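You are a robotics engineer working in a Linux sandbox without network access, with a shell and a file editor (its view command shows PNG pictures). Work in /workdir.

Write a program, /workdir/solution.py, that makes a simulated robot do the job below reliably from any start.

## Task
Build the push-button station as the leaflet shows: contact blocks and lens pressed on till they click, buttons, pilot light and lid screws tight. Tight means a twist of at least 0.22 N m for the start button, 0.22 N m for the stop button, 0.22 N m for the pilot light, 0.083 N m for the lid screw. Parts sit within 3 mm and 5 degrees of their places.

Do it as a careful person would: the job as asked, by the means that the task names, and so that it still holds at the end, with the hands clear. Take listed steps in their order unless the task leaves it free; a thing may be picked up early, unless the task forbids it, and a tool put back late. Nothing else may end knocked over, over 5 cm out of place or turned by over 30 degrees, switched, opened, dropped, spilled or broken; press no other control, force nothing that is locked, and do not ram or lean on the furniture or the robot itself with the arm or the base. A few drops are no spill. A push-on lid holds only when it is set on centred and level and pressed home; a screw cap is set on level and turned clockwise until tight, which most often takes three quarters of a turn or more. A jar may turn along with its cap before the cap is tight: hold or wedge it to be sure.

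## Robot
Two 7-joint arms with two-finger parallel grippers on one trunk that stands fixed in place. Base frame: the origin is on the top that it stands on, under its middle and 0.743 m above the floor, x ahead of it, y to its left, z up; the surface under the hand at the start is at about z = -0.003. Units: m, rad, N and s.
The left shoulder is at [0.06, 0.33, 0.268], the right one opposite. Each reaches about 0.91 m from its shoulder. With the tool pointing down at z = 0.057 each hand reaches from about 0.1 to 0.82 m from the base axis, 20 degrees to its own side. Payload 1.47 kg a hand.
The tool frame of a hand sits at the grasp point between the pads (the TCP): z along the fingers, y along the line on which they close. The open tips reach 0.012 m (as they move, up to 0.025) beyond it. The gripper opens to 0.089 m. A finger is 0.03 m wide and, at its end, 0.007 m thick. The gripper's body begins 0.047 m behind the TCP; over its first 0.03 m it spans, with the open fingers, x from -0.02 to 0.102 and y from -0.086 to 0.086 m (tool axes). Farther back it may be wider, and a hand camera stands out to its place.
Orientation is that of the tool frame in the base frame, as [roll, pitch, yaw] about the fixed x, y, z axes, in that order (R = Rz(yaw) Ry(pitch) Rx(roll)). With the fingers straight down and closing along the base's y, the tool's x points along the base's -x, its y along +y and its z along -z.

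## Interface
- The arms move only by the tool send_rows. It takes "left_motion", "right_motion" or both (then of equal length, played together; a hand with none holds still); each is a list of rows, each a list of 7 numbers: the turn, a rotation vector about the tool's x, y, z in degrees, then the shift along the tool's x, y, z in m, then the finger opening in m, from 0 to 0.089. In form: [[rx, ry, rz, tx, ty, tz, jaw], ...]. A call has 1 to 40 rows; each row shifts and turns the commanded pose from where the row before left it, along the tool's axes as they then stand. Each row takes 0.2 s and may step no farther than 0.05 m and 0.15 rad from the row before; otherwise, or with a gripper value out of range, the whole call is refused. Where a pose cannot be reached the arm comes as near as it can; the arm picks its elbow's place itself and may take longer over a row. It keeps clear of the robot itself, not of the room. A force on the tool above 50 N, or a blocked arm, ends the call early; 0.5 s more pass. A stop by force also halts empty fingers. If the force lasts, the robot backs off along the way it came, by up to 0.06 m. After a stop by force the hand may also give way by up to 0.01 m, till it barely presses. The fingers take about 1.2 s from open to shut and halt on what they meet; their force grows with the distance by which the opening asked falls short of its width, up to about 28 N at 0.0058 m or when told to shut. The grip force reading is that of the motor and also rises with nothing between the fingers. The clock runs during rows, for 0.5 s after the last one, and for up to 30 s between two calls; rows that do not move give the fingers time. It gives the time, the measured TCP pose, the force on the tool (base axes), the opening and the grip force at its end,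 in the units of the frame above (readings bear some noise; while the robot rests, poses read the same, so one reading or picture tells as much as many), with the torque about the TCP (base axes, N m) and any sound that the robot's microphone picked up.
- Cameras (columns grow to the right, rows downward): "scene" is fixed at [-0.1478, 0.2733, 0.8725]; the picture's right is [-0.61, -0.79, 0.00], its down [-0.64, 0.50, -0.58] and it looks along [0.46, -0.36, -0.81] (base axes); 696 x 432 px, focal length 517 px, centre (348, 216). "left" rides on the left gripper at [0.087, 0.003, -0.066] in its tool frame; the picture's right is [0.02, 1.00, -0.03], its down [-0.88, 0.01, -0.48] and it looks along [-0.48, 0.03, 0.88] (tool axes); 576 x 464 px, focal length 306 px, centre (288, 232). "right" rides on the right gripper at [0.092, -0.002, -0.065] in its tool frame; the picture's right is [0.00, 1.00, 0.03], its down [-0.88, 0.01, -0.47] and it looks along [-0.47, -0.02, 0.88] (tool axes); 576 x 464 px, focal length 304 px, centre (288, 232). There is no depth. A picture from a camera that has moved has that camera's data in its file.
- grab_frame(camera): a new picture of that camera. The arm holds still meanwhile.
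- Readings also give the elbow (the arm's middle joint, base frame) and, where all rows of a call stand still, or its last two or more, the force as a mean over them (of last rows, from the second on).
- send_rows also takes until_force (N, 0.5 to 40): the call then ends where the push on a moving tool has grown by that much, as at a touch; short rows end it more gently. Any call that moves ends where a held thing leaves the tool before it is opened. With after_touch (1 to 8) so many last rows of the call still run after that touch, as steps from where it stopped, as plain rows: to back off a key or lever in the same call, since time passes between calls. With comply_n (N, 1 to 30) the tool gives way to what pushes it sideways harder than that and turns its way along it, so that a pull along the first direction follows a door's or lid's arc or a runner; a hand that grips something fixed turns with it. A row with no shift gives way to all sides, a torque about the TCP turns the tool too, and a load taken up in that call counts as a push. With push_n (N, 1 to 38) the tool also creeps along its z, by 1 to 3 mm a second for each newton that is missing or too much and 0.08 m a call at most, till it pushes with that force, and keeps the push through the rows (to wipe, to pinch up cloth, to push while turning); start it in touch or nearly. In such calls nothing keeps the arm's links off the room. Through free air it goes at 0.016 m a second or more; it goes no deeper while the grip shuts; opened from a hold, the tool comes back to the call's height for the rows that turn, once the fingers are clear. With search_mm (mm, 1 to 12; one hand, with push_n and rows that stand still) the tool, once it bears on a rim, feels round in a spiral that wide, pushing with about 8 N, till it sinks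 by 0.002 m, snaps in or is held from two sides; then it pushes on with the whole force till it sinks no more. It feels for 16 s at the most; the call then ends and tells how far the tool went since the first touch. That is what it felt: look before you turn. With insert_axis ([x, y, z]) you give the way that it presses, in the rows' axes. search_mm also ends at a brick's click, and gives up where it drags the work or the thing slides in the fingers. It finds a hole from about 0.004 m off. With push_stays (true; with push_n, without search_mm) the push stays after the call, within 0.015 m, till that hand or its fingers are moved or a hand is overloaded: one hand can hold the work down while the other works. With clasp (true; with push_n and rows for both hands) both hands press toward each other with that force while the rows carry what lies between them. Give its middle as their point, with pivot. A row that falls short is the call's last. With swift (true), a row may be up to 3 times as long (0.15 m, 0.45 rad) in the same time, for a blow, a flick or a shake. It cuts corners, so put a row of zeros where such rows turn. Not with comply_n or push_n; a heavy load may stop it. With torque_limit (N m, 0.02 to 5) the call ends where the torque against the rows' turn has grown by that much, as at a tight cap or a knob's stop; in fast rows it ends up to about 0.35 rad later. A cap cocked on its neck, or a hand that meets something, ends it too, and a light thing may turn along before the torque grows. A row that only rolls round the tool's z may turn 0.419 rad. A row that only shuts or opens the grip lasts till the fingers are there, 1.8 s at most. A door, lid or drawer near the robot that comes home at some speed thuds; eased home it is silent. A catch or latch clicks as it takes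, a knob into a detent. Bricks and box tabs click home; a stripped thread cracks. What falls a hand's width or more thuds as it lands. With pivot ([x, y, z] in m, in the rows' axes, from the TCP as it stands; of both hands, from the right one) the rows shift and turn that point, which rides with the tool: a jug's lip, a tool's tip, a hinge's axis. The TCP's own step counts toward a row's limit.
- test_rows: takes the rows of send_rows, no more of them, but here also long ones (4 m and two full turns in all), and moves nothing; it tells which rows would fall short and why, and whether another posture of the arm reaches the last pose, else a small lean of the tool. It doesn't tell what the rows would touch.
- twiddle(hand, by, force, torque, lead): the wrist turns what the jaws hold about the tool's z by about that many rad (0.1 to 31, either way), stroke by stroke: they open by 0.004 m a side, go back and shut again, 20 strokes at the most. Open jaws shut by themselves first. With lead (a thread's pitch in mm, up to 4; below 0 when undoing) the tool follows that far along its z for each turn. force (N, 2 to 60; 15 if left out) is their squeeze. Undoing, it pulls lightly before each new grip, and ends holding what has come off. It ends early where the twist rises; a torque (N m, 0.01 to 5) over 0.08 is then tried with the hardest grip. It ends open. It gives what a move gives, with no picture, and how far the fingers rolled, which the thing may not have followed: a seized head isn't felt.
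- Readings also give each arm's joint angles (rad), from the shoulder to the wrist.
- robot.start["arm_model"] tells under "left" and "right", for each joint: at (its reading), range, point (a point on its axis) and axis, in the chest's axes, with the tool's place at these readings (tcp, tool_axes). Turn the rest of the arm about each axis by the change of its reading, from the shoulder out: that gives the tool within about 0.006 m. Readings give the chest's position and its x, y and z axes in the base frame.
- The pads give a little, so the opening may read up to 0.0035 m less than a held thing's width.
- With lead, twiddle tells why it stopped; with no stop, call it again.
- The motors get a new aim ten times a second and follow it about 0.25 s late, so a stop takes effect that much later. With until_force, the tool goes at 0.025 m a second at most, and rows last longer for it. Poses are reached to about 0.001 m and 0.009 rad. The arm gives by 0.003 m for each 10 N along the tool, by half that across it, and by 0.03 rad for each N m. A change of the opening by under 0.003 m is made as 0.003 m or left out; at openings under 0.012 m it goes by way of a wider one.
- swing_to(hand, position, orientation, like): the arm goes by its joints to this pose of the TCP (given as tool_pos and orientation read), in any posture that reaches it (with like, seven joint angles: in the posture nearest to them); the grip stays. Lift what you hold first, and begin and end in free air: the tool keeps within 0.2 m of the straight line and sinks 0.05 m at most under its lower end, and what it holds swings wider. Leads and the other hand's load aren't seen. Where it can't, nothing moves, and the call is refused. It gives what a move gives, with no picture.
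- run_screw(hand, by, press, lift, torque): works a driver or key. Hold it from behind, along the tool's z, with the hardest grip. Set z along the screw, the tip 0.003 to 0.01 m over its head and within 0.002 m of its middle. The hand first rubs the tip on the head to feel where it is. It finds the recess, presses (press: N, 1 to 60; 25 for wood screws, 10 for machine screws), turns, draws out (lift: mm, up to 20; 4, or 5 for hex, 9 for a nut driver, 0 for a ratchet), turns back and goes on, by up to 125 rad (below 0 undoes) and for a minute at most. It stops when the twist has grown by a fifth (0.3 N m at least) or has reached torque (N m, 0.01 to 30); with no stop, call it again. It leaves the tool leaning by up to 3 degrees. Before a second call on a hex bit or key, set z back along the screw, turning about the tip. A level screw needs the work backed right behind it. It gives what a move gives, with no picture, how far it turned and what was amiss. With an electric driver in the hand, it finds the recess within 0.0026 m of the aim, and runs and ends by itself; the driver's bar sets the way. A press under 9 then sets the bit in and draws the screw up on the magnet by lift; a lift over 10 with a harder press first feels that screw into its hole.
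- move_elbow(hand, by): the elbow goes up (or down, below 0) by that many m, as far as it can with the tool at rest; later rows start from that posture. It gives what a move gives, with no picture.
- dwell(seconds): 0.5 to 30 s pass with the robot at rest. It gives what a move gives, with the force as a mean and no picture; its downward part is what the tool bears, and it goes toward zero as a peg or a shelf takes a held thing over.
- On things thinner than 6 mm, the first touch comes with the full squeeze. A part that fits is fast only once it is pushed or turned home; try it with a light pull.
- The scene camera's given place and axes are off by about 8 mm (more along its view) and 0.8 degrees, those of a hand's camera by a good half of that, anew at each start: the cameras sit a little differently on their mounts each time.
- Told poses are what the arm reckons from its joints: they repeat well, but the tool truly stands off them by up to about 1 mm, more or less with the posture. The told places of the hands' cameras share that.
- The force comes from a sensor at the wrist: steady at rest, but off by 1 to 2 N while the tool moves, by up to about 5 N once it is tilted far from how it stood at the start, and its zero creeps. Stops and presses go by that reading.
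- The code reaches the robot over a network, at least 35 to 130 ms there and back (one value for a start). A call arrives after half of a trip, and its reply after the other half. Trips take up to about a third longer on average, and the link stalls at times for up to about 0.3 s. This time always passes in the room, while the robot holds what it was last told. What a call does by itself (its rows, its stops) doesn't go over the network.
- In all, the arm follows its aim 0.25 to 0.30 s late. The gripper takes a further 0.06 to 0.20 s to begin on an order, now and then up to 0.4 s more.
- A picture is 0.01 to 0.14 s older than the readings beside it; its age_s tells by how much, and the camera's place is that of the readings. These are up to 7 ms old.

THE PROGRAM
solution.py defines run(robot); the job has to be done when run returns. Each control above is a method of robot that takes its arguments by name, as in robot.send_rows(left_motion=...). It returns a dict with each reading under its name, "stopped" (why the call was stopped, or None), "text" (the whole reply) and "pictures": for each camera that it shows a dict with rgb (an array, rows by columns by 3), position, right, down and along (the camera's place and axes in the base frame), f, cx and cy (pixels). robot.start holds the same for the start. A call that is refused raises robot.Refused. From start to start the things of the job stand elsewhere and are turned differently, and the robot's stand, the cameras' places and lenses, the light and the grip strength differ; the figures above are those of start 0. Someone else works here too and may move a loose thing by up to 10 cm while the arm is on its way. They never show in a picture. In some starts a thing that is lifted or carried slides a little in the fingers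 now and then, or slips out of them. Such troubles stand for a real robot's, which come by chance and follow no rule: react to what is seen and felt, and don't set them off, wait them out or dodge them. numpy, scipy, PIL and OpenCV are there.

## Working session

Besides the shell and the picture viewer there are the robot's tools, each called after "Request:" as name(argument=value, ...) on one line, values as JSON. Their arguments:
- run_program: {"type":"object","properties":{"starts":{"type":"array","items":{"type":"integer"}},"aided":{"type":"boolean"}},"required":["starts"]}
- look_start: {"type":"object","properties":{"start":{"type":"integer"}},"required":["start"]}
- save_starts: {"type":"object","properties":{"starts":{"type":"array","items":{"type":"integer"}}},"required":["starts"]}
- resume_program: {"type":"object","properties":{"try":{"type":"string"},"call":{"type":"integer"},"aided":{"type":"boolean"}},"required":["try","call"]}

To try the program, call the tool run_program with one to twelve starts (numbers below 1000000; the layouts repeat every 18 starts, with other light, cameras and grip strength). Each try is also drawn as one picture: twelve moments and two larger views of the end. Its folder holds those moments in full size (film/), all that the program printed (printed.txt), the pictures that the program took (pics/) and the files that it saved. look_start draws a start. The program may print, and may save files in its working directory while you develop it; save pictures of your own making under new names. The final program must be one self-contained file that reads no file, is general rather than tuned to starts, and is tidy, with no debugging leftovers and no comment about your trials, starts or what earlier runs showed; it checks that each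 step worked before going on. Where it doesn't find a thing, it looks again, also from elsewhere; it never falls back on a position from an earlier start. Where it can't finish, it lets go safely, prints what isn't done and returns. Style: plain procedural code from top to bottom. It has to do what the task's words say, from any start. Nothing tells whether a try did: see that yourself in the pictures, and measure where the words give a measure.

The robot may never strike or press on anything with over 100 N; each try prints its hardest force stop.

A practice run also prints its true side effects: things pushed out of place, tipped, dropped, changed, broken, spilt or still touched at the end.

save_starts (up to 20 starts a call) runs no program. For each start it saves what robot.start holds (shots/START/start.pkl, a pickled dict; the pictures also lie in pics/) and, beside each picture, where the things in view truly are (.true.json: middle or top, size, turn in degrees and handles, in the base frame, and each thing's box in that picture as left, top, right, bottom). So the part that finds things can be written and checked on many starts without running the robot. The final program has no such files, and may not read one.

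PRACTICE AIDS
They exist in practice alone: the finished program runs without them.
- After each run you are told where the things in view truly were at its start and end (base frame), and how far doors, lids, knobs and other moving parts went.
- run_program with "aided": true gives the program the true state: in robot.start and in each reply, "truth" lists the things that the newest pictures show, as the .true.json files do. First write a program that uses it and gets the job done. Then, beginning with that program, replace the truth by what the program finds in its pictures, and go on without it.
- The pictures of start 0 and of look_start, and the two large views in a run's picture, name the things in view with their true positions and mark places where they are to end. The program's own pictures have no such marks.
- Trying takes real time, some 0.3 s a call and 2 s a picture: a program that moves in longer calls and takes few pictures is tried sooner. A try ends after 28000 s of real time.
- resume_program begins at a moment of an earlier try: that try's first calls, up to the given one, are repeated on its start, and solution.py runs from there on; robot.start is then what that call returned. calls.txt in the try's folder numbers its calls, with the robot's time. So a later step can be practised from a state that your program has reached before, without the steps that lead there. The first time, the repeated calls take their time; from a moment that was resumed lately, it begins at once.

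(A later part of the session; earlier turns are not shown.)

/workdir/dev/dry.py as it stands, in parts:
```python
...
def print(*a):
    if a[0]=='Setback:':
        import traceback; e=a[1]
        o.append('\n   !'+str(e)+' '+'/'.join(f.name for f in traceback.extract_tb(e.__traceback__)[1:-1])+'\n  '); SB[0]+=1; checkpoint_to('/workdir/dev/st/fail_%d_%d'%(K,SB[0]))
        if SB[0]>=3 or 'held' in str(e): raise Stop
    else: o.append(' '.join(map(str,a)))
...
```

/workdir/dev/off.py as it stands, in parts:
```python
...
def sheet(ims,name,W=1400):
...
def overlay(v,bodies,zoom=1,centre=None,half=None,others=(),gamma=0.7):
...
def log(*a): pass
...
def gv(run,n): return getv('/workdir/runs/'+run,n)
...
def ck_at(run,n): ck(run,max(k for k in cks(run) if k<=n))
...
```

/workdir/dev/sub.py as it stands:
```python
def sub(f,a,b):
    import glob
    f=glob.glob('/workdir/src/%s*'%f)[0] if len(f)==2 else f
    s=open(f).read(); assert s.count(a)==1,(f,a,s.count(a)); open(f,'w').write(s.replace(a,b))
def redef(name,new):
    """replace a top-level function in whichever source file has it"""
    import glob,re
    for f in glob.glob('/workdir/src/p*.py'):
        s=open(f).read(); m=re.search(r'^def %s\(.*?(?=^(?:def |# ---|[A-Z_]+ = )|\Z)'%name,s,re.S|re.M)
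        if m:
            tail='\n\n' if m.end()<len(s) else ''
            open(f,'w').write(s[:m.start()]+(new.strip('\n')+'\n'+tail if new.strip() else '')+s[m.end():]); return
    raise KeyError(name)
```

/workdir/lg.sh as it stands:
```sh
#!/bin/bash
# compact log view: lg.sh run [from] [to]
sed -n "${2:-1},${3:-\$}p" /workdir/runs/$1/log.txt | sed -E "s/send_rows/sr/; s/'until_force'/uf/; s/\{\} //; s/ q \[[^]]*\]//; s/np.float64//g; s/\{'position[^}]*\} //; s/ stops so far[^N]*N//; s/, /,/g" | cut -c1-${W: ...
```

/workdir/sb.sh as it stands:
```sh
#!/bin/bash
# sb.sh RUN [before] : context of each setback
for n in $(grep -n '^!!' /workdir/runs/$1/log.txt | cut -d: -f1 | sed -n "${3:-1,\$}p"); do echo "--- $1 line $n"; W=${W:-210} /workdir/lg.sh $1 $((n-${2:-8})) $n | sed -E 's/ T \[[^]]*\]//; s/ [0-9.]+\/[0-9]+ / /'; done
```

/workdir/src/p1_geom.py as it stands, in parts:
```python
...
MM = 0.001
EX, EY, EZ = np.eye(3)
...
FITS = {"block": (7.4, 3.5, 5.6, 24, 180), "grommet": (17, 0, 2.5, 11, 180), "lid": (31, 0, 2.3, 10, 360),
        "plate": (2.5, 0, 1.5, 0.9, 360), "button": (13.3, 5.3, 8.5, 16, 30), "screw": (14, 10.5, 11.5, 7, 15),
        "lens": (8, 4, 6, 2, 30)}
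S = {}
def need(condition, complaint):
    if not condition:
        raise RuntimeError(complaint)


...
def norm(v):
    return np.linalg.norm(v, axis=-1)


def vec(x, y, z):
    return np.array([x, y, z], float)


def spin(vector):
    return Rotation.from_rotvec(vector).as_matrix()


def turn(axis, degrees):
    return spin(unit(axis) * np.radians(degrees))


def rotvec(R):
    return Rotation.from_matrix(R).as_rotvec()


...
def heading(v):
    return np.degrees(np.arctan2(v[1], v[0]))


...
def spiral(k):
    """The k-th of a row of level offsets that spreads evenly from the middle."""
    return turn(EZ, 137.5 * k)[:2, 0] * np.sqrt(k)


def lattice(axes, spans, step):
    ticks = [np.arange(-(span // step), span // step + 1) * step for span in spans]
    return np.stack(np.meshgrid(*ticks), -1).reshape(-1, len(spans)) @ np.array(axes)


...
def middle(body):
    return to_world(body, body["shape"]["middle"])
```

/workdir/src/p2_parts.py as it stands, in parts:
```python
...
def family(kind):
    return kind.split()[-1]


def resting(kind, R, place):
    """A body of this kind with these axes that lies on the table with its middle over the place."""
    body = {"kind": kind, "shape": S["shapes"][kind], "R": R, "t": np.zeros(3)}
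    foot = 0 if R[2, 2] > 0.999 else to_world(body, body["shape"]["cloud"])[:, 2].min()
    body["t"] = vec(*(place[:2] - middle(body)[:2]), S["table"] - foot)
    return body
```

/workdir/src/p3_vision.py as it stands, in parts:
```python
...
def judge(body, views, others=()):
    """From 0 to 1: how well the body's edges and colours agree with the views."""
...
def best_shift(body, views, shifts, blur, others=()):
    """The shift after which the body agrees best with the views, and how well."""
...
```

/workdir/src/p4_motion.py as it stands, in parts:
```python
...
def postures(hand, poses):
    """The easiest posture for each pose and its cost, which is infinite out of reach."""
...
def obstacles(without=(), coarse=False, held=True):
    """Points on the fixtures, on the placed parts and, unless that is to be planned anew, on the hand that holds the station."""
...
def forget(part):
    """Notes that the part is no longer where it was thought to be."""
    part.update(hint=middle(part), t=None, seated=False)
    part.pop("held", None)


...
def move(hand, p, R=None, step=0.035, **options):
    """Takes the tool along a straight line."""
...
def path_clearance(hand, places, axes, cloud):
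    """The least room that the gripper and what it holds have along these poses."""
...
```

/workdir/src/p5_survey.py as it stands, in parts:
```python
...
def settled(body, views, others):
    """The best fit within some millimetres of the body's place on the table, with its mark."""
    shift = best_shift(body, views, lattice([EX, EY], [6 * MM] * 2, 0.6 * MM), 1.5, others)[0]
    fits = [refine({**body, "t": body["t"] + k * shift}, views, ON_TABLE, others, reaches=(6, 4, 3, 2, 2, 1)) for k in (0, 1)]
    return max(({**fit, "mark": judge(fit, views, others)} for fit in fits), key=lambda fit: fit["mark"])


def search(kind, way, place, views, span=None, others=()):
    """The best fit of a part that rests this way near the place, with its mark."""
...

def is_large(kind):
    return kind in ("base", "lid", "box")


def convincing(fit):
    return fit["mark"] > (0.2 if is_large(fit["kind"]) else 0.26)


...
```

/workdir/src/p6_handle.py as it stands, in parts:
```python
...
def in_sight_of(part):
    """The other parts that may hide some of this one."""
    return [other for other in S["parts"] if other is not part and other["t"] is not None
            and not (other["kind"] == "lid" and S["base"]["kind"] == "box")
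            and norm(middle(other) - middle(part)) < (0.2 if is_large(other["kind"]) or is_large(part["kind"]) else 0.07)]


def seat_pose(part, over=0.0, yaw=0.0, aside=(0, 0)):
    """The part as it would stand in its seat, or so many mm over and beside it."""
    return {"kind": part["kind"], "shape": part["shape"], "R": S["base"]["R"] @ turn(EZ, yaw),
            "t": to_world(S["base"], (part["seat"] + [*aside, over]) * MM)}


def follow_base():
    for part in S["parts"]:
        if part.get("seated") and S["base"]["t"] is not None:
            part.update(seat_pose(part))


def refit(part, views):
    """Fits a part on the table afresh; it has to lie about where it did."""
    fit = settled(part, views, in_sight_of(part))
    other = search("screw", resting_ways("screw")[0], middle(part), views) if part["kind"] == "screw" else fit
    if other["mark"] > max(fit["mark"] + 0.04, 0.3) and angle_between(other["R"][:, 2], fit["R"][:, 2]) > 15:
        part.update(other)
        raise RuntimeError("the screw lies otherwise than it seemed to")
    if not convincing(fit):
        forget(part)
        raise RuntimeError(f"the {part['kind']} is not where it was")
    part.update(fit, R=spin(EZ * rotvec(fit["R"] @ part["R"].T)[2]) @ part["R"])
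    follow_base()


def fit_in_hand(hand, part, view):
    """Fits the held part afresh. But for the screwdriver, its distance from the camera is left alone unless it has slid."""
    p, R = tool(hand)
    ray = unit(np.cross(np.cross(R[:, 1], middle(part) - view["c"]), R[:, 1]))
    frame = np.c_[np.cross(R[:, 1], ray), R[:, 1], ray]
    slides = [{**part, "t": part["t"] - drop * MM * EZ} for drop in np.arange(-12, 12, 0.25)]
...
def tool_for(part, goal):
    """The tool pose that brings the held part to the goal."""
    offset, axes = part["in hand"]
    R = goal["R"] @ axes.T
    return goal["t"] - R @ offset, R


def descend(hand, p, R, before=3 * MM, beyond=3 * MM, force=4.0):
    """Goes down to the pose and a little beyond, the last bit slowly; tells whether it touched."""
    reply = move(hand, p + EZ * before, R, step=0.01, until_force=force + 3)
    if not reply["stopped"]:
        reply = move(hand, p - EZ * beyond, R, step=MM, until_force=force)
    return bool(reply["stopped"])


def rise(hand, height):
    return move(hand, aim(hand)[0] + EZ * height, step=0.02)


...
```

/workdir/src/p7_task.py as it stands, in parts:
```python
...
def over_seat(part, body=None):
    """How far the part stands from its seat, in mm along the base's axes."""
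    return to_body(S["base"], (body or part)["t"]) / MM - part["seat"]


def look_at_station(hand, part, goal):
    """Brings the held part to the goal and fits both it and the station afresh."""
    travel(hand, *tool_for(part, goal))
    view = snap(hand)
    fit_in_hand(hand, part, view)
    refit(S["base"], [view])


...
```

```bash
cd /workdir && grep -n "== install black grommet" runs/044_start20/log.txt runs/044_start27/log.txt runs/044_start24/log.txt; grep -n "== install white grommet" runs/044_start20/log.txt runs/044_start27/log.txt runs/044_start24/log.txt; for r in 044_start20 044_start27 044_start24; do echo $r; grep -E "over (black|white) grommet|inhand (black|white) grommet|take (black|white) grommet" runs/$r/log.txt | cut -c1-150; done
```

```text
runs/044_start20/log.txt:658:== install black grommet cpu 178
runs/044_start27/log.txt:483:== install black grommet cpu 97
runs/044_start24/log.txt:469:== install black grommet cpu 99
runs/044_start20/log.txt:688:== install white grommet cpu 179
runs/044_start20/log.txt:790:== install white grommet cpu 186
runs/044_start20/log.txt:822:== install white grommet cpu 195
runs/044_start27/log.txt:556:== install white grommet cpu 108
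runs/044_start27/log.txt:570:== install white grommet cpu 113
runs/044_start27/log.txt:580:== install white grommet cpu 118
runs/044_start27/log.txt:659:== install white grommet cpu 125
runs/044_start24/log.txt:499:== install white grommet cpu 100
044_start20
   # take black grommet 4.14 left [308.2, 45.5, 8.6] grip [0.0, -2.0, 36.5] w 14.5 lean 0 0 to 180
   # inhand black grommet [-0.4, -0.1, -0.4] [-0.1, 0.1, 0.1] 0.44
   # over black grommet [0.7, 0.1, -1.1] 
   # over black grommet [0.7, 0.1, -1.1] 
   # over black grommet [0.2, 0.6, 0.0] seen
   # take white grommet 9.86 left [88.0, 24.4, 8.8] grip [2.9, 0.0, 29.8] w 24.6 lean 22 22 to [426.0, 310.0, -0.2]
   # inhand white grommet [-0.1, 0.0, -0.1] [0.0, -0.1, -0.0] 0.41
   # take white grommet 4.07 left [425.4, 310.1, 8.8] grip [0.0, -2.0, 36.5] w 14.5 lean 0 0 to 180
   # inhand white grommet [-0.0, -0.2, -0.0] [0.0, -0.0, 0.0] 0.5
   # over white grommet [0.0, 0.4, 14.9] 
   # over white grommet [-1.1, -4.0, 15.2] 
   # over white grommet [-1.1, -4.0, 15.2] 
   # inhand white grommet [-0.0, 0.0, -0.0] [-0.0, 0.0, 0.0] 0.39
   # over white grommet [0.3, 0.9, 15.2] 
   # over white grommet [-0.7, -3.1, 14.9] 
   # over white grommet [-0.7, -3.1, 14.9] 
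   # over white grommet [-0.0, -0.1, 15.6] 
   # over white grommet [-6.1, -1.7, 14.8] 
   # over white grommet [-6.1, -1.7, 14.8] 
   # inhand white grommet [0.2, 0.1, 0.2] [0.0, 0.1, -0.1] 0.46
   # over white grommet [0.4, 0.5, 16.2] 
   # over white grommet [0.9, 2.7, 14.7] 
   # over white grommet [0.9, 2.7, 14.7] 
   # over white grommet [-0.6, -0.6, 16.9] 
   # over white grommet [-7.0, -1.2, 16.6] 
   # over white grommet [-7.0, -1.2, 16.6] 
   # over white grommet [1.5, -0.5, 16.8] 
   # over white grommet [-4.6, -1.2, 16.8] 
   # over white grommet [-4.6, -1.2, 16.8] 
   # inhand white grommet [-0.0, 0.1, 1.7] [-0.0, 0.2, -0.0] 0.47
   # take white grommet 5.15 left [425.1, 310.6, 8.8] grip [0.0, 2.0, 36.5] w 14.5 lean 0 0 to 0
   # inhand white grommet [0.4, 0.3, 0.4] [-0.0, 0.2, 0.1] 0.39
044_start27
   # take black grommet 9.23 right [303.2, -77.6, 4.2] grip [-4.0, 0.0, 25.8] w 24.3 lean 0 0 to [194.0, 198.0, -4.9]
   # inhand black grommet [-0.3, 0.0, -0.3] [-0.0, 0.1, 0.0] 0.52
   # take black grommet 4.57 right [193.4, 198.0, 3.8] grip [0.0, 4.0, 36.3] w 14.3 lean 0 0 to 0
   # inhand black grommet [0.2, -0.1, 0.2] [-0.0, 0.2, -0.0] 0.39
   # over black grommet [-0.3, 0.6, 14.6] 
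   # over black grommet [-2.9, 0.2, 14.7] 
   # over black grommet [-2.9, 0.2, 14.7] 
   # inhand black grommet [-0.5, 0.2, -0.5] [-0.0, 0.1, 0.0] 0.34
   # over black grommet [-1.3, 0.4, 16.0] 
   # over black grommet [-3.9, 0.5, -0.6] 
   # over black grommet [0.3, 0.1, -0.0] seen
   # take white grommet 7.99 left [198.8, -295.6, 3.9] grip [0.0, 4.0, 36.3] w 14.3 lean 0 0 to 0
   # take white grommet 8.77 left [198.8, -295.6, 4.0] grip [1.0, 0.0, 28.5] w 24.3 lean 12 12 to [150.0, 60.0, -4.9]
   # take white grommet 3.95 left [253.3, -266.1, 4.1] grip [0.0, 4.0, 36.3] w 14.3 lean 0 0 to 0
   # inhand white grommet [-0.2, 0.2, -0.2] [0.0, -0.0, 0.0] 0.28
   # over white grommet [0.3, 0.2, 15.5] 
   # over white grommet [-4.8, 1.1, 15.4] 
   # over white grommet [-4.8, 1.1, 15.4] 
   # inhand white grommet [0.1, 0.1, 0.1] [0.0, 0.1, -0.0] 0.31
   # over white grommet [0.1, 0.2, 15.5] 
   # over white grommet [-5.8, 0.5, 15.4] 
   # over white grommet [-5.8, 0.5, 15.4] 
   # over white grommet [1.1, -0.4, 17.2] 
   # over white grommet [-2.7, -0.2, 17.2] 
   # over white grommet [-2.7, -0.2, 17.2] 
   # inhand white grommet [0.2, -0.1, 0.2] [0.0, 0.0, -0.0] 0.3
044_start24
   # take black grommet 3.6 left [212.5, -22.8, 4.0] grip [0.0, 4.0, 35.6] w 13.4 lean 0 0 to 0
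   # inhand black grommet [-0.1, 0.1, -0.1] [0.0, 0.1, 0.0] 0.32
   # over black grommet [0.6, 0.5, 15.9] 
   # over black grommet [1.0, 3.5, 0.2] 
   # over black grommet [0.3, 0.7, 0.1] seen
   # take white grommet 6.47 left [118.4, 117.7, 4.1] grip [0.0, -4.0, 35.6] w 13.4 lean 0 0 to 180
   # inhand white grommet [-0.1, 0.1, 3.2] [0.0, 0.1, 0.0] 0.32
   # over white grommet [-0.3, -0.4, 15.1] 
   # over white grommet [-4.6, 1.0, 14.9] 
   # over white grommet [-4.6, 1.0, 14.9] 
   # inhand white grommet [-0.5, -0.3, -0.4] [0.0, 0.1, -0.0] 0.39
   # over white grommet [0.2, 0.4, -0.5] 
   # over white grommet [0.2, 0.4, -0.5] 
   # over white grommet [0.4, -0.6, 0.2] seen
```

```bash
cd /workdir && for r in runs/04[0-4]_start*; do grep -B1 -A3 "search_mm" $r/log.txt | grep -E "# over" | grep -v grommet | awk -v r=$(basename $r) '{ $1=""; $2=""; printf "%s%s", (NR%2?"\n" r:" ->"), $0}'; done; echo; for r in runs/044_start*; do echo $r; grep -E "# over [a-z]+ (block|plate|button)|# over (lid|lens)" $r/log.txt | grep -v seen | uniq | sed -E 's/.*over //' | tr '\n' ';' | cut -c1-900; echo; done
```

```text
runs/044_start20
green block [-0.5, 0.1, 2.1] ;green block [-0.4, 0.4, 2.9] ;red block [-0.3, 0.2, 2.4] ;red block [-0.1, 0.2, 2.4] ;white block [0.0, 0.1, 2.6] ;blue block [0.7, 0.5, 1.0] ;

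runs/044_start22
green block [-1.1, -0.1, 2.3] ;green block [0.3, 0.3, 2.0] ;red block [0.9, 0.4, 5.3] ;

runs/044_start24
green block [0.7, 0.1, 1.6] ;green block [0.1, 0.3, 1.8] ;red block [0.3, 0.6, 1.2] ;red block [-0.3, 0.4, 1.1] ;white block [0.2, 0.3, 1.1] ;blue block [0.4, 0.5, 2.5] ;lid [-0.3, -0.5, 0.9] ;green plate [0.6, 0.4, 0.5] ;red plate [0.1, 0.4, -0.0] ;white plate [-0.3, 0.2, -0.3] ;start button [-0.1, 0.6, 3.9] ;pilot button [0.3, -0.2, 3.9] ;stop button [0.4, 0.3, 4.6] ;lens [0.2, -0.0, 2.2] ;

runs/044_start27
green block [0.3, 0.2, 1.7] ;green block [0.1, 0.4, 1.9] ;red block [-0.2, 0.4, 1.6] ;red block [-0.0, 0.3, 1.7] ;white block [1.0, 0.4, 2.9] ;blue block [0.3, 0.4, 2.0] ;
```

```bash
cd /workdir && grep -c search_mm runs/04[0-4]_start*/log.txt | grep -v ":0"; for r in runs/04[0-3]_start*; do echo -n "$(basename $r): "; grep -E "# over [a-z]+ (block|plate|button)|# over (lid|lens|screw)" $r/log.txt | grep -v seen | uniq | sed -E 's/.*over //; s/, /,/g; s/ (plate|button)//' | tr '\n' ';' | cut -c1-500; echo; done; ./sb.sh 044_start22 14 1,3 | cut -c1-170
```

```text
runs/040_start0/log.txt:2
runs/040_start1/log.txt:1
runs/040_start13/log.txt:1
runs/040_start14/log.txt:1
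runs/040_start4/log.txt:1
runs/040_start8/log.txt:1
runs/044_start20/log.txt:6
runs/044_start24/log.txt:2
runs/044_start27/log.txt:5
040_start0: lid [0.1,0.4,0.4] ;green [-0.3,0.7,-0.6] ;red [-0.3,1.1,0.4] ;white [1.0,0.3,0.5] ;start [0.4,0.3,4.4] ;stop [-0.0,0.3,3.8] ;

040_start1: 
040_start13: lid [0.6,0.1,1.8] ;red [-0.1,0.6,-0.7] ;white [-0.3,-0.0,0.7] ;

040_start14: lid [0.7,0.3,0.3] ;green [-0.5,0.4,0.5] ;red [-0.4,-0.0,0.2] ;white [0.1,-0.4,3.8] ;

040_start4: lid [0.1,0.3,0.3] ;green [-0.4,0.1,1.2] ;white [-0.4,0.0,0.3] ;

040_start8: lid [0.4,0.0,0.4] ;green [-0.4,0.3,-0.3] ;red [0.6,0.2,0.1] ;white [-0.3,-0.5,0.4] ;start [0.2,-0.1,3.8] ;stop [-0.7,-0.1,4.6] ;

041_start0: lid [-0.6,0.1,0.5] ;green [-0.9,0.4,0.2] ;red [-0.2,-0.2,-0.4] ;white [0.3,0.6,0.1] ;start [0.2,0.4,4.1] ;pilot [0.4,0.3,4.1] ;stop [-0.5,0.1,4.0] ;

041_start11: lid [-0.5,0.1,0.5] ;green [-0.8,0.1,0.1] ;red [0.3,0.3,-0.0] ;white [0.7,-0.1,1.0] ;start [0.0,-0.3,4.7] ;pilot [0.1,-0.2,4.8] ;stop [-0.4,0.4,4.3] ;screw [-0.5,0.7,8.2] ;screw [-0.2,0.4,12.5] ;screw [-0.9,0.4,12.7] ;screw [0.1,-0.9,8.0] ;

041_start13: lid [0.3,-0.2,-0.2] ;green [-0.1,0.5,0.4] ;red [0.1,0.2,1.0] ;white [-0.0,0.5,0.8] ;start [-0.0,-0.2,2.4] ;pilot [-0.7,0.1,4.1] ;stop [0.1,0.3,2.9] ;screw [-0.3,-0.1,8.1] ;screw [0.1,-0.7,7.6] ;

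041_start14: lid [-0.3,-0.3,-0.4] ;green [-0.2,0.3,1.1] ;red [-0.3,-0.4,1.2] ;white [-0.3,-0.0,0.4] ;start [-0.7,0.1,3.7] ;pilot [-0.2,-0.2,2.7] ;stop [-0.3,-0.0,3.9] ;screw [0.3,0.1,8.2] ;screw [0.2,0.1,9.3] ;

041_start8: lid [-0.1,0.1,-0.1] ;green [-0.3,-0.3,0.3] ;red [-0.6,0.1,-0.0] ;white [-0.5,0.4,0.2] ;start [0.0,0.6,4.0] ;stop [0.3,-0.0,4.6] ;pilot [-0.2,0.5,4.7] ;screw [0.1,0.1,8.4] ;screw [0.4,-0.2,12.6] ;screw [-0.3,0.4,12.8] ;screw [-0.2,-0.9,12.9] ;screw [0.8,0.5,12.3] ;screw [-1.1,0.1,12.9] ;screw [0.8,-0.8,12.8] ;screw [-0.0,1.1,13.8] ;screw [-1.1,-1.0,14.0] ;screw [1.8,0.6,8.6] ;

042_start0: 
043_start0: lid [0.3,-0.2,0.5] ;white [0.1,0.4,0.5] ;pilot [-0.0,-0.2,3.6] ;screw [0.1,0.2,8.4] ;screw [0.7,0.0,11.9] ;screw [-0.6,0.5,15.5] ;screw [-0.1,-1.2,15.6] ;screw [0.4,0.4,11.5] ;lens [-0.3,-0.0,1.2] ;

043_start11: lid [-0.4,0.3,0.1] ;white [0.1,0.6,0.7] ;pilot [0.2,0.3,4.5] ;screw [0.2,0.2,7.3] ;screw [-0.4,0.0,8.5] ;lens [0.0,0.2,2.1] ;

043_start13: lid [0.3,0.3,0.4] ;white [0.1,0.1,0.9] ;pilot [-0.2,0.2,3.2] ;screw [0.3,0.4,14.6] ;screw [-0.1,0.5,13.1] ;screw [0.1,-0.6,8.9] ;screw [0.2,0.1,8.6] ;

043_start8: lid [0.3,0.1,0.7] ;white [0.0,-0.0,0.3] ;pilot [0.3,0.0,5.5] ;screw [0.3,-0.2,8.5] ;screw [0.2,0.8,8.6] ;lens [0.3,0.4,1.5] ;

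--- 044_start22 line 299
208 snap left 430
209 swing_to l 0 [250.6,-76.0,91.2] F [0.1,0.1,0.1] w 0.0399 g 0.0
210 snap left 433
211 swing_to l 0 [242.3,-63.5,91.4] F [0.0,0.1,0.1] w 0.0399 g 0.1
212 snap left 435
   # sits red block False 3 0.05
213 swing_to l 0 [234.9,-76.5,145.3] F [0.0,0.1,0.2] w 0.0399 g 0.0
214 snap left 438
215 swing_to l 0 [226.1,-82.4,144.7] F [0.2,0.2,0.3] w 0.0399 g 0.0
216 snap left 441
217 swing_to l 0 [229.3,-83.3,145.1] F [0.0,0.1,0.1] w 0.0399 g 0.0
218 snap left 443
   # sits red block False 3 0.05
   # refit base [0.0,-0.0,-0.0] 0.0 0.35
!! Setback: the red block does not sit in its place
--- 044_start22 line 416
310 sr l 1 [228.1,-94.2,85.4] F [-0.1,-0.1,0.1] w 0.0399 g 0.2
311 snap left 653
   # refit red block [-0.2,0.1,-0.0] -0.7 0.57
312 sr l 1 [227.8,-94.2,65.4] F [0.1,-0.1,0.0] w 0.0399 g 0.0
313 sr l 5 {uf: 7.0} [227.5,-93.9,23.9] F [0.0,-0.1,0.3] w 0.0399 g 0.1
314 sr l 4 {uf: 4.0} [228.1,-94.5,21.4] F [0.0,-0.1,0.3] w 0.0399 g 0.0
315 sr l 1 [228.1,-94.4,21.4] F [-0.1,0.2,0.6] w 0.0352 g 27.6
316 sr l 3 [227.4,-94.2,71.1] F [-0.1,-0.1,0.1] w 0.0352 g 28.0
317 sr l 1 [228.3,-94.4,83.3] F [-0.1,-0.1,0.0] w 0.0352 g 27.6
318 swing_to l 0 [377.4,-171.8,82.7] F [-0.1,-0.2,0.1] w 0.0352 g 27.9
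319 sr l 1 [377.2,-172.7,51.6] F [0.2,0.0,0.3] w 0.0352 g 27.8
320 snap left 664
   # inhand red block [-0.0,0.0,-0.0] [-0.0,1.1,-0.1] 0.41
321 sr l 4 {uf: 7.0} [377.3,-172.3,23.0] F [-0.4,0.6,1.2] w 0.0352 g 27.4 stopped in row 4 (left hand): TOUCH
!! Setback: something is in the way of the red block
--- 044_start22 line 424
317 sr l 1 [228.3,-94.4,83.3] F [-0.1,-0.1,0.0] w 0.0352 g 27.6
318 swing_to l 0 [377.4,-171.8,82.7] F [-0.1,-0.2,0.1] w 0.0352 g 27.9
319 sr l 1 [377.2,-172.7,51.6] F [0.2,0.0,0.3] w 0.0352 g 27.8
320 snap left 664
   # inhand red block [-0.0,0.0,-0.0] [-0.0,1.1,-0.1] 0.41
321 sr l 4 {uf: 7.0} [377.3,-172.3,23.0] F [-0.4,0.6,1.2] w 0.0352 g 27.4 stopped in row 4 (left hand): TOUCH
!! Setback: something is in the way of the red block
CHECKPOINT 321
== install red block cpu 150
322 sr l 6 [377.7,-172.7,72.9] F [0.1,-0.1,-0.1] w 0.0352 g 27.3
323 sr l 2 [401.1,-131.6,52.6] F [0.0,-0.1,0.2] w 0.0352 g 28.6
324 snap left 670
   # inhand red block [0.2,-0.0,0.2] [0.0,0.8,-0.1] 0.4
325 sr l 4 {uf: 7.0} [401.5,-133.0,23.4] F [-0.4,0.3,1.2] w 0.0352 g 27.9 stopped in row 4 (left hand): TOUCH
!! Setback: something is in the way of the red block
```

```bash
cd /workdir && for r in 040_start0 040_start1 040_start13 040_start14 040_start4 040_start8; do grep -B1 -A2 search_mm runs/$r/log.txt | grep -E "# over" | sed -E 's/.*over //' | tr '\n' ' '; grep -E "# over (black|white) grommet" runs/$r/log.txt | grep -v seen | uniq | sed -E 's/.*over //' | tr '\n' ' ' | sed 's/^/ || /'; echo; done; W=200 ./lg.sh 044_start22 205 275 | grep -E "#|==|push" | sed -E 's/ T \[[^]]*\]//' | cut -c1-200
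```

```text
white grommet [-0.5, 1.0, 15.0]  white grommet [-2.1, 0.9, 15.1]  white grommet [-0.4, 0.2, 15.0]  white grommet [-3.5, -0.1, -0.5]   || black grommet [-0.4, -0.3, -0.9]  white grommet [-0.5, 1.0, 15.0]  white grommet [-2.1, 0.9, 15.1]  white grommet [-0.4, 0.2, 15.0]  white grommet [-3.5, -0.1, -0.5]  
black grommet [-0.5, -0.1, 15.7]  black grommet [-2.8, 1.3, -0.6]   || black grommet [-0.5, -0.1, 15.7]  black grommet [-2.8, 1.3, -0.6]  
black grommet [-0.4, -0.2, 15.1]  black grommet [-0.1, 2.3, -0.9]   || black grommet [-0.4, -0.2, 15.1]  black grommet [-0.1, 2.3, -0.9]  white grommet [-0.2, 0.5, -0.5]  
black grommet [0.3, 0.3, 15.1]  black grommet [3.1, -1.9, -0.8]   || black grommet [0.3, 0.3, 15.1]  black grommet [3.1, -1.9, -0.8]  white grommet [0.2, 0.2, -0.9]  
white grommet [0.5, 0.7, 14.7]  white grommet [-6.5, 0.3, 15.1]   || black grommet [0.6, 0.1, -0.4]  white grommet [0.5, 0.7, 14.7]  white grommet [-6.5, 0.3, 15.1]  white grommet [0.7, 0.4, -1.5]  
black grommet [-0.2, -0.1, 15.0]  black grommet [-1.1, 3.2, -0.9]   || black grommet [-0.2, -0.1, 15.0]  black grommet [-1.1, 3.2, -0.9]  white grommet [0.3, 0.1, 0.0]  
   # refit green block [0.1,0.2,-0.1] -0.0 0.62
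   # inhand green block [0.1,0.2,0.1] [-0.0,0.3,0.0] 0.39
   # refit base [-0.4,0.5,-0.2] -0.3 0.44
   # over green block [0.3,0.3,2.0] 
   # over green block [0.3,0.3,2.0] 
164 324.1/353 sr l 6 {'push_n': 30} [231.4,-67.0,42.0] F [-2.9,7.5,28.8] w 0.0337 g 28.5 heard: snap
165 325.9/356 sr l 6 {'push_n': 1.5} [230.2,-63.5,41.8] F [-0.2,0.9,2.7] w 0.0337 g 27.6
   # over green block [1.5,-0.1,2.9] seen
   # sits green block True 1 0.54
   # TRUE [('button box b',[221.0,-99.0,18.0],-100.0,0),('green contac',[230.0,-64.0,14.0],-100.0,0)]
== install red block cpu 81
   # plancpu 3.2
   # take red block 5.28 left [452.4,-44.7,-2.1] grip [-24.3,0.0,26.2] w 33.5 lean 26 64 to [440.0,-60.0,-7.3]
   # refit red block [-0.1,-0.1,-0.0] -0.4 0.47
   # inhand red block [0.1,-0.0,0.1] [-0.0,0.4,0.0] 0.25
   # refit red block [0.5,0.4,0.1] 0.0 0.43
   # plancpu 0.5
   # take red block 2.06 left [440.8,-59.6,10.1] grip [0.0,0.0,46.8] w 33.5 lean 0 0 to 180
   # refit red block [0.1,0.5,0.1] -0.5 0.36
   # inhand red block [-0.1,-0.1,-2.1] [0.0,0.6,0.0] 0.31
   # refit base [0.2,-0.1,-0.0] 0.0 0.51
   # over red block [0.9,0.4,5.3] 
```

```bash
cd /workdir && cp -r src old/src_c11a && python - <<'E'
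exec(open('dev/sub.py').read())
redef('lower_in','''
def lower_in(hand, part, yaw):
    """Sets the held part into its seat as far as a light push takes it; where it catches, it taps around."""
    rim, rest, limit = FITS[family(part["kind"])][:3]
    taps, spread = {"grommet": (24, (0.2, 0.36)), "screw": (15, 0.5)}.get(family(part["kind"]), (9, 0.5))
    S["avoid"].append((hand, *tool_for(part, seat_pose(part, 0, yaw))))
    lookout = seat_pose(part, max(42, 60 - part["seat"][2]), yaw)
    if part["kind"] == "lid":
        sides = [seat_pose(part, 50, yaw, (0, y)) for y in (-95, 95)]
        poses, cloud = [tool_for(part, side) for side in sides], obstacles(coarse=True)
        lookout = sides[np.argmin(postures(hand, poses)[1] - [100 * path_clearance(hand, [p], [R], cloud) for p, R in poses])]
    for k in range(taps):
        if k % 3 == 0:
            look_at_station(hand, part, lookout)
            move(hand, *tool_for(part, seat_pose(part, max(rim + 11, 26), yaw)))
        descend(hand, *tool_for(part, seat_pose(part, rest, yaw, spiral(k) * spread)), (rim - rest + 2.5) * MM, 2.5 * MM)
        if over_seat(part)[2] < limit:
            return S["avoid"].pop()
        rise(hand, max(rim + 3 - over_seat(part)[2], 3) * MM)
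    raise RuntimeError(f"the {part['kind']} did not go in")
''')
E
sed -i 's/taps, spread = {"grommet"/taps, scatter = {"grommet"/; s/spiral(k) \* spread))/spiral(k) * scatter))/' src/p7_task.py
grep -h "not where it was" runs/0[34]*/log.txt | sort | uniq -c; for r in 044_start24 044_start27 043_start11 041_start14 041_start8; do echo $r $(grep -E "# refit (base|box)" runs/$r/log.txt | awk '{print substr($3,1,2) $NF}' | tr '\n' ' '); done
```

```text
      7 !! Setback: the base is not where it was
      4 !! Setback: the box is not where it was
      1 !! Setback: the green plate is not where it was
      1 !! Setback: the white grommet is not where it was
044_start24 ba0.57 ba0.54 ba0.39 ba0.59 ba0.58 ba0.51 ba0.48 ba0.43 ba0.52 ba0.5 ba0.4 ba0.48 bo0.75 bo0.67 bo0.66 bo0.71 bo0.69 bo0.71 bo0.62 bo0.69 bo0.7 bo0.69 bo0.74 bo0.66 bo0.72 bo0.73 bo0.53 bo0.7 bo0.7 bo0.6 bo0.69 bo0.65 bo0.9 bo0.61
044_start27 ba0.51 ba0.52 ba0.6 ba0.63 ba0.64 ba0.64 ba0.63 ba0.7 ba0.66 ba0.72 ba0.66 ba0.63 ba0.63 ba0.58
043_start11 ba0.53 ba0.59 ba0.58 bo0.74 bo0.73 bo0.72 bo0.81 bo0.55 bo0.74 bo0.67 bo0.71 bo0.9 bo0.71
041_start14 ba0.34 bo0.6 bo0.68 bo0.62 bo0.71 bo0.57 bo0.72 bo0.52 bo0.65 bo0.67 bo0.72 bo0.62 bo0.65 bo0.83 bo0.57 bo0.73 bo0.72 bo0.71 bo0.21 bo0.37 bo0.52
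041_start8 ba0.47 ba0.47 ba0.28 bo0.62 bo0.66 bo0.63 bo0.7 bo0.74 bo0.64 bo0.54 bo0.71 bo0.48 bo0.66 bo0.64 bo0.67 bo0.64 bo0.67 bo0.64 bo0.48 bo0.63 bo0.58 bo0.4
```

```bash
cd /workdir && grep -n "not where it was" runs/0[34]*/log.txt | cut -c1-90; cat > dev/t30.py <<'E'
# robustness of refit(base/box) against unnoticed moves
exec(open('dev/off.py').read())
import re
def cases(run,kinds):
    out=[];n=None
    for l in open('runs/%s/log.txt'%run):
        m=re.match(r'(\d+) snap',l)
        if m: n=int(m.group(1))
        m=re.match(r'   # refit (%s) '%kinds,l)
        if m: out.append((n,m.group(1)))
    return out
if __name__=='__main__':
  rng=np.random.default_rng(0)
  for run in sys.argv[1:]:
    for n,kind in cases(run,'base|box')[::2]:
        ck_at(run,n); v=gv(run,n); b=S['base']
        if b['t'] is None or b['kind']!=kind: continue
        try: refit(b,[v])
        except RuntimeError: continue
        t0,R0,m0=b['t'].copy(),b['R'].copy(),b['mark']; res=[]; T=time.time()
        for d,yaw in (((12,0),0),((26,0),0),((-50,1),0),((0,9),0),((3,-4),4),((-2,6),-6),((30,8),1),((10,40),10),((70,-3),0)):
            b.update(t=t0+R0@vec(*d,0)*MM,R=turn(EZ,yaw)@R0); b.pop('hint',0); follow_base()
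            try:
                refit(b,[v]); ok=norm(b['t']-t0)<1.2*MM and abs(heading((b['R']@R0.T)[:,0]))<.6
                res.append('ok' if ok else 'BAD%.2f'%b['mark'])
            except RuntimeError: res.append('-')
        print(run,n,kind,'%.2f'%m0,*res,'%.1fs'%(time.time()-T),flush=True)
E
export OMP_NUM_THREADS=1 OPENBLAS_NUM_THREADS=1; (python dev/t30.py 044_start24 > dev/a.out 2>&1 & python dev/t30.py 041_start14 041_start8 > dev/b.out 2>&1; wait; cat dev/a.out dev/b.out)
```

```text
runs/038_start0/log.txt:910:!! Setback: the base is not where it was
runs/039_start0/log.txt:218:!! Setback: the base is not where it was
runs/039_start0/log.txt:252:!! Setback: the base is not where it was
runs/039_start0/log.txt:319:!! Setback: the base is not where it was
runs/039_start14/log.txt:583:!! Setback: the box is not where it was
runs/040_start13/log.txt:269:!! Setback: the green plate is not where it was
runs/040_start4/log.txt:196:!! Setback: the base is not where it was
runs/041_start11/log.txt:788:!! Setback: the box is not where it was
runs/041_start13/log.txt:838:!! Setback: the box is not where it was
runs/041_start8/log.txt:1070:!! Setback: the box is not where it was
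runs/044_start20/log.txt:820:!! Setback: the base is not where it was
runs/044_start27/log.txt:578:!! Setback: the white grommet is not where it was
runs/044_start27/log.txt:657:!! Setback: the base is not where it was
044_start24 63 base 0.57 BAD0.33 BAD0.24 BAD0.28 ok - - - - - 1.2s
044_start24 129 base 0.36 - BAD0.28 - BAD0.24 - - - - - 1.1s
044_start24 206 base 0.31 - - - - - - - - - 1.1s
044_start24 282 base 0.43 - - - - - - - - - 1.1s
044_start24 339 base 0.52 BAD0.21 - - BAD0.30 BAD0.21 - - - - 1.1s
044_start24 368 base 0.34 - - - - - - - - - 1.0s
044_start24 409 box 0.62 BAD0.28 BAD0.30 BAD0.29 BAD0.26 BAD0.23 BAD0.24 BAD0.31 - BAD0.20 0.5s
044_start24 484 box 0.51 - - BAD0.39 BAD0.22 BAD0.21 - - - - 0.5s
044_start24 533 box 0.56 BAD0.24 - BAD0.40 BAD0.25 - BAD0.20 - - - 0.6s
044_start24 560 box 0.58 BAD0.30 - - BAD0.34 BAD0.25 BAD0.21 - - - 0.7s
044_start24 638 box 0.69 BAD0.23 - BAD0.31 BAD0.35 - - - - - 0.7s
044_start24 753 box 0.74 BAD0.30 - - BAD0.32 BAD0.20 - - - - 0.6s
044_start24 856 box 0.65 BAD0.31 - - ok BAD0.28 BAD0.30 - - - 0.7s
044_start24 917 box 0.56 BAD0.34 - - BAD0.22 BAD0.38 BAD0.42 - - - 0.7s
044_start24 964 box 0.65 BAD0.29 - - ok BAD0.33 BAD0.23 - - - 0.8s
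044_start24 1172 box 0.70 BAD0.28 BAD0.21 - BAD0.30 BAD0.22 - - - - 0.7s
044_start24 1253 box 0.83 BAD0.36 - BAD0.52 ok ok BAD0.20 - - - 0.6s
041_start14 68 base 0.27 - - - - - - - - - 1.3s
041_start14 135 box 0.57 BAD0.24 - BAD0.22 BAD0.35 BAD0.26 - - - BAD0.20 0.5s
041_start14 222 box 0.69 - - - ok - - - - - 0.7s
041_start14 341 box 0.61 BAD0.23 - BAD0.22 BAD0.30 - - - - - 0.7s
041_start14 368 box 0.71 BAD0.26 - - BAD0.29 - - - - - 0.6s
041_start14 424 box 0.76 BAD0.28 - BAD0.33 BAD0.40 BAD0.24 - - - - 0.6s
041_start14 480 box 0.72 BAD0.35 - BAD0.42 BAD0.38 - BAD0.25 - - - 0.7s
041_start14 583 box 0.57 BAD0.24 BAD0.21 BAD0.20 ok BAD0.48 BAD0.28 - - - 0.7s
041_start14 612 box 0.52 BAD0.39 - - ok BAD0.28 BAD0.22 - - - 0.8s
041_start8 62 base 0.47 BAD0.30 - BAD0.26 BAD0.22 - - - - - 1.3s
041_start8 130 box 0.44 - - BAD0.27 - - - - - - 0.4s
041_start8 166 box 0.46 - - - BAD0.20 BAD0.21 - - - - 0.4s
041_start8 291 box 0.39 BAD0.21 - - - - - - - - 0.4s
041_start8 318 box 0.74 BAD0.29 - - BAD0.33 BAD0.22 - - - - 0.7s
041_start8 387 box 0.66 - - - BAD0.37 BAD0.29 - - - - 0.6s
041_start8 453 box 0.66 BAD0.23 - - BAD0.33 - - - - - 0.6s
041_start8 736 box 0.56 - - - - - - - - - 0.5s
041_start8 751 box 0.56 - - - BAD0.35 - - - - - 0.5s
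041_start8 807 box 0.32 - - - - - - - - - 0.6s
```

```bash
cd /workdir && cat > dev/t31.py <<'E'
exec(open('dev/off.py').read())
import re
def cases(run):
    out=[];n=None;first=False
    for l in open('runs/%s/log.txt'%run):
        m=re.match(r'(\d+) snap',l)
        if m: n=int(m.group(1))
        if l.startswith('== install'): first=True
        m=re.match(r'   # take (\w+ block) \S+ \w+ (\[[^]]*\])',l)
        if m: at=np.array(eval(m.group(2)))*MM
        m=re.match(r'   # refit (\w+ block) ',l)
        if m and first: out.append((n,m.group(1),at)); first=False
    return out
ims=[]
for run in sys.argv[1:]:
    for n,kind,at in cases(run)[:6 if run!='044_start22' else 3]:
        ck_at(run,n); v=gv(run,n); p=min((p for p in S['parts'] if p['kind']==kind and p['t'] is not None),key=lambda p:norm(middle(p)-at))
        S['table']=S['level'][v['hand']]
        o=in_sight_of(p); fits=[settled(resting(kind,turn(EZ,a)@p['R'],middle(p)),[v],o) for a in (0,90,180,270)]
        print(run,n,kind,'survey %.2f'%p['mark'],[round(f['mark'],2) for f in fits],flush=True)
        ims.append(overlay(v,[fits[0]],2,middle(p),58))
sheet(ims,'a')
E
export OMP_NUM_THREADS=1 OPENBLAS_NUM_THREADS=1; python dev/t31.py 044_start22 044_start20 044_start24 044_start27 | sed 's/np.float64//g'
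```

```text
044_start22 91 green block survey 0.66 [(0.72), (0.31), (0.6), (0.32)]
044_start22 134 green block survey 0.64 [(0.54), (0.28), (0.49), (0.22)]
044_start22 171 red block survey 0.59 [(0.47), (0.3), (0.74), (0.28)]
044_start20 93 green block survey 0.50 [(0.56), (0.26), (0.52), (0.25)]
044_start20 139 green block survey 0.45 [(0.61), (0.36), (0.49), (0.48)]
044_start20 226 red block survey 0.52 [(0.67), (0.28), (0.6), (0.3)]
044_start20 288 red block survey 0.47 [(0.8), (0.34), (0.79), (0.33)]
044_start20 365 white block survey 0.67 [(0.72), (0.3), (0.65), (0.3)]
044_start20 408 blue block survey 0.61 [(0.56), (0.32), (0.51), (0.34)]
044_start24 85 green block survey 0.71 [(0.51), (0.25), (0.47), (0.23)]
044_start24 144 green block survey 0.60 [(0.64), (0.29), (0.61), (0.29)]
044_start24 180 red block survey 0.62 [(0.7), (0.33), (0.69), (0.32)]
044_start24 217 red block survey 0.62 [(0.72), (0.27), (0.63), (0.28)]
044_start24 255 white block survey 0.58 [(0.65), (0.32), (0.53), (0.33)]
044_start24 293 blue block survey 0.58 [(0.66), (0.27), (0.53), (0.29)]
044_start27 83 green block survey 0.68 [(0.57), (0.23), (0.44), (0.24)]
044_start27 129 green block survey 0.65 [(0.68), (0.27), (0.55), (0.27)]
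044_start27 172 red block survey 0.67 [(0.59), (0.27), (0.55), (0.25)]
044_start27 213 red block survey 0.53 [(0.71), (0.29), (0.65), (0.32)]
044_start27 249 white block survey 0.56 [(0.63), (0.31), (0.56), (0.32)]
044_start27 290 blue block survey 0.67 [(0.63), (0.31), (0.58), (0.3)]
```

View /workdir/v/a.png

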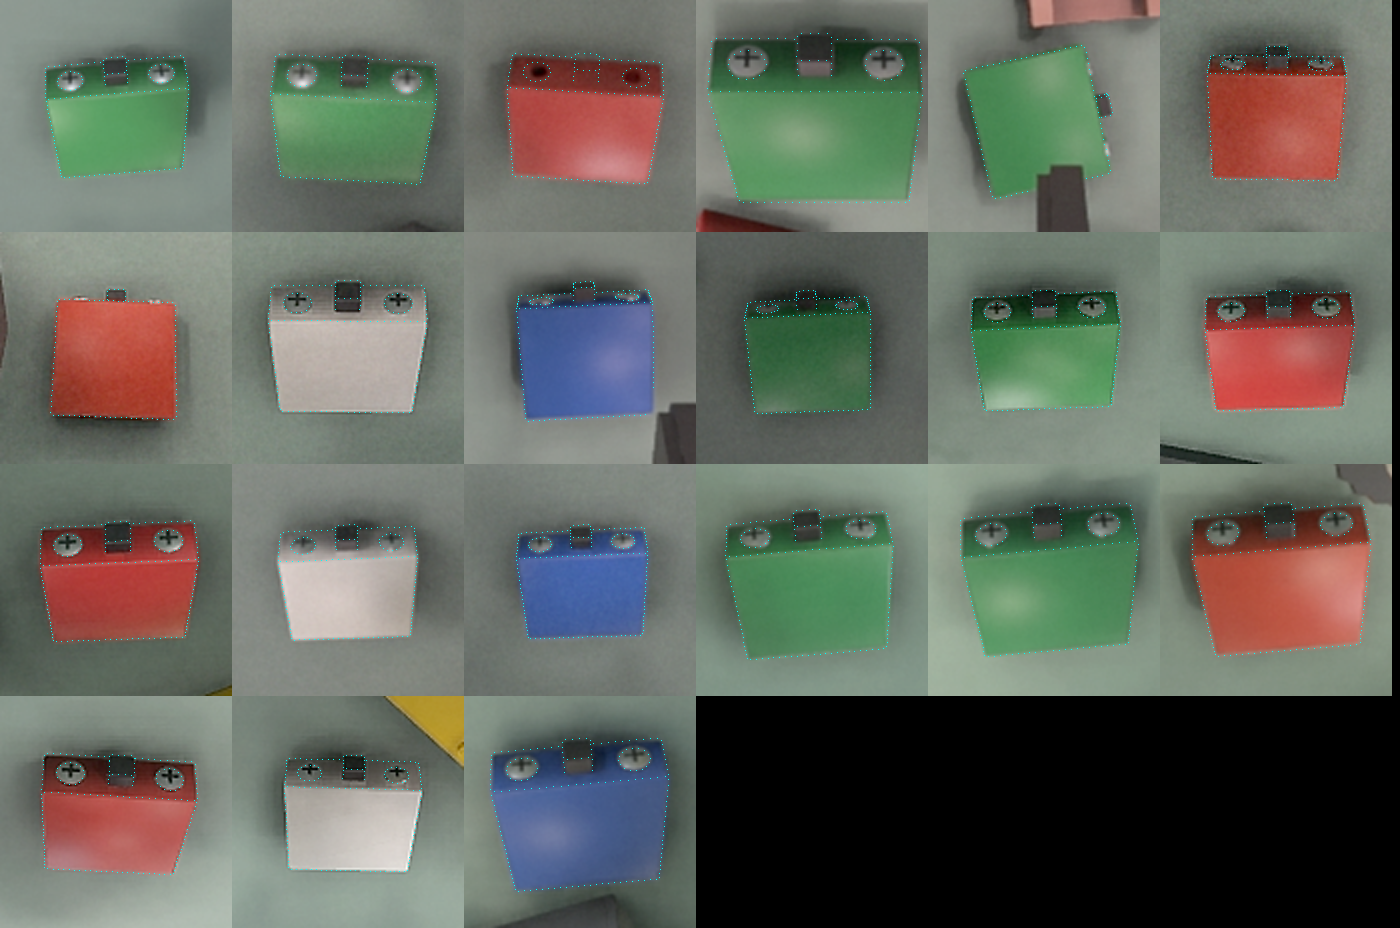

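```bash
cd /workdir && python - <<'E'
exec(open('dev/sub.py').read())
sub('p5','''def is_large(kind):''','''def tracked(body, views, others):
    """The best fit of a large part that may have been pushed some way, from coarse to fine."""
    for span, sway in ((0.11, 10), (0.05, 4), (0.02, 1.5), (0.008, 0.6)):
        shifts = lattice([EX, EY], [span] * 2, span / 12.5)
        trials = [resting(body["kind"], turn(EZ, k * sway) @ body["R"], middle(body)) for k in range(-4, 5)]
        body, (shift, _) = max(((trial, best_shift(trial, views, shifts, 2.0, others)) for trial in trials), key=lambda pair: pair[1][1])
        body["t"] += shift
    return settled(body, views, others)


def is_large(kind):''')
redef('refit','''
def refit(part, views):
    """Fits a part on the table afresh; it has to lie about where it did, and the same way round."""
    kind, others = part["kind"], in_sight_of(part)
    fit = rival = settled(part, views, others)
    if not is_large(kind):
        rival = settled(search(kind, part["R"], middle(part), views, 0.016, others), views, others)
    elif fit["mark"] < 0.56:
        rival = tracked(part, views, [other for other in others if not other.get("seated")])
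    if judge(rival, views, others) > fit["mark"] + 0.06:
        fit = rival
    if not convincing(fit):
        forget(part)
        raise RuntimeError(f"the {kind} is not where it was")
    shift, yaw = norm(middle(fit) - middle(part)), rotvec(fit["R"] @ part["R"].T)[2]
    part.update(fit, R=spin(EZ * yaw) @ part["R"])
    follow_base()
    need(shift < 0.015 and abs(yaw) < 0.25, f"the {kind} lies otherwise than it seemed to")
''')
sub('dev/t30.py',"except RuntimeError: res.append('-')","except RuntimeError: res.append('-' if 'hint' in b else 'OK' if norm(b['t']-t0)<1.5*MM and abs(heading((b['R']@R0.T)[:,0]))<.8 else 'bad%.2f'%b['mark'])")
E
export OMP_NUM_THREADS=1 OPENBLAS_NUM_THREADS=1; (python dev/t30.py 044_start24 > dev/a.out 2>&1 & python dev/t30.py 041_start14 041_start8 > dev/b.out 2>&1; wait; cat dev/a.out dev/b.out)
```

```text
044_start24 63 base 0.57 ok OK OK ok ok ok OK OK OK 4.0s
044_start24 129 base 0.36 BAD0.25 BAD0.28 OK ok - BAD0.25 - OK bad0.25 4.1s
044_start24 206 base 0.31 ok OK OK ok ok ok OK OK OK 4.5s
044_start24 282 base 0.43 ok OK OK ok - - - - - 4.5s
044_start24 339 base 0.52 BAD0.21 - - BAD0.30 BAD0.21 - - OK OK 3.5s
044_start24 368 base 0.34 - - - - - - - - - 3.2s
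044_start24 409 box 0.62 ok OK OK ok ok bad0.58 OK bad0.58 OK 2.0s
044_start24 484 box 0.51 ok OK BAD0.39 ok ok ok OK OK OK 1.9s
044_start24 533 box 0.56 BAD0.24 - BAD0.40 BAD0.25 - BAD0.20 - - - 2.3s
044_start24 560 box 0.58 ok OK OK BAD0.34 BAD0.22 BAD0.21 OK bad0.22 OK 2.6s
044_start24 638 box 0.69 BAD0.23 OK OK BAD0.35 ok ok OK OK OK 2.9s
044_start24 753 box 0.74 ok OK OK ok BAD0.28 ok OK OK OK 2.7s
044_start24 856 box 0.65 BAD0.31 - - ok BAD0.28 BAD0.30 - - - 2.4s
044_start24 917 box 0.56 ok OK OK ok ok ok bad0.22 OK bad0.26 2.8s
044_start24 964 box 0.65 BAD0.29 - - ok BAD0.33 - - bad0.20 - 3.1s
044_start24 1172 box 0.70 BAD0.28 OK OK ok BAD0.32 BAD0.36 OK bad0.32 bad0.35 2.9s
044_start24 1253 box 0.83 BAD0.36 - BAD0.52 ok ok - - - - 1.9s
041_start14 68 base 0.27 ok - - - - - - - - 4.0s
041_start14 135 box 0.57 ok OK OK ok ok ok OK OK OK 3.0s
041_start14 222 box 0.69 ok OK OK ok ok ok OK OK OK 3.4s
041_start14 341 box 0.61 BAD0.23 OK OK BAD0.30 ok ok - - OK 3.4s
041_start14 368 box 0.71 BAD0.26 - - BAD0.29 - - - - - 3.2s
041_start14 424 box 0.76 BAD0.28 - BAD0.33 BAD0.40 - - - - - 3.2s
041_start14 480 box 0.72 BAD0.35 OK BAD0.42 BAD0.38 - - - - - 3.1s
041_start14 583 box 0.57 ok OK OK ok BAD0.48 ok OK OK OK 2.6s
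041_start14 612 box 0.52 BAD0.39 - - ok BAD0.28 BAD0.22 - - - 3.0s
041_start8 62 base 0.47 ok OK OK ok ok ok OK OK OK 4.9s
041_start8 130 box 0.44 bad0.21 bad0.32 BAD0.27 ok bad0.32 bad0.30 bad0.29 bad0.32 OK 2.3s
041_start8 166 box 0.46 ok OK OK ok ok ok OK OK OK 2.7s
041_start8 291 box 0.39 BAD0.21 - - - - - - - - 2.2s
041_start8 318 box 0.74 ok - OK BAD0.33 - - - OK - 3.1s
041_start8 387 box 0.66 - - - BAD0.37 BAD0.29 - - - - 2.9s
041_start8 453 box 0.66 BAD0.23 - - BAD0.33 - - - - - 3.1s
041_start8 736 box 0.56 - - - - - - - - - 1.4s
041_start8 751 box 0.56 - - - BAD0.35 - - - - - 1.3s
041_start8 807 box 0.32 - - - - - - - - - 3.0s
```

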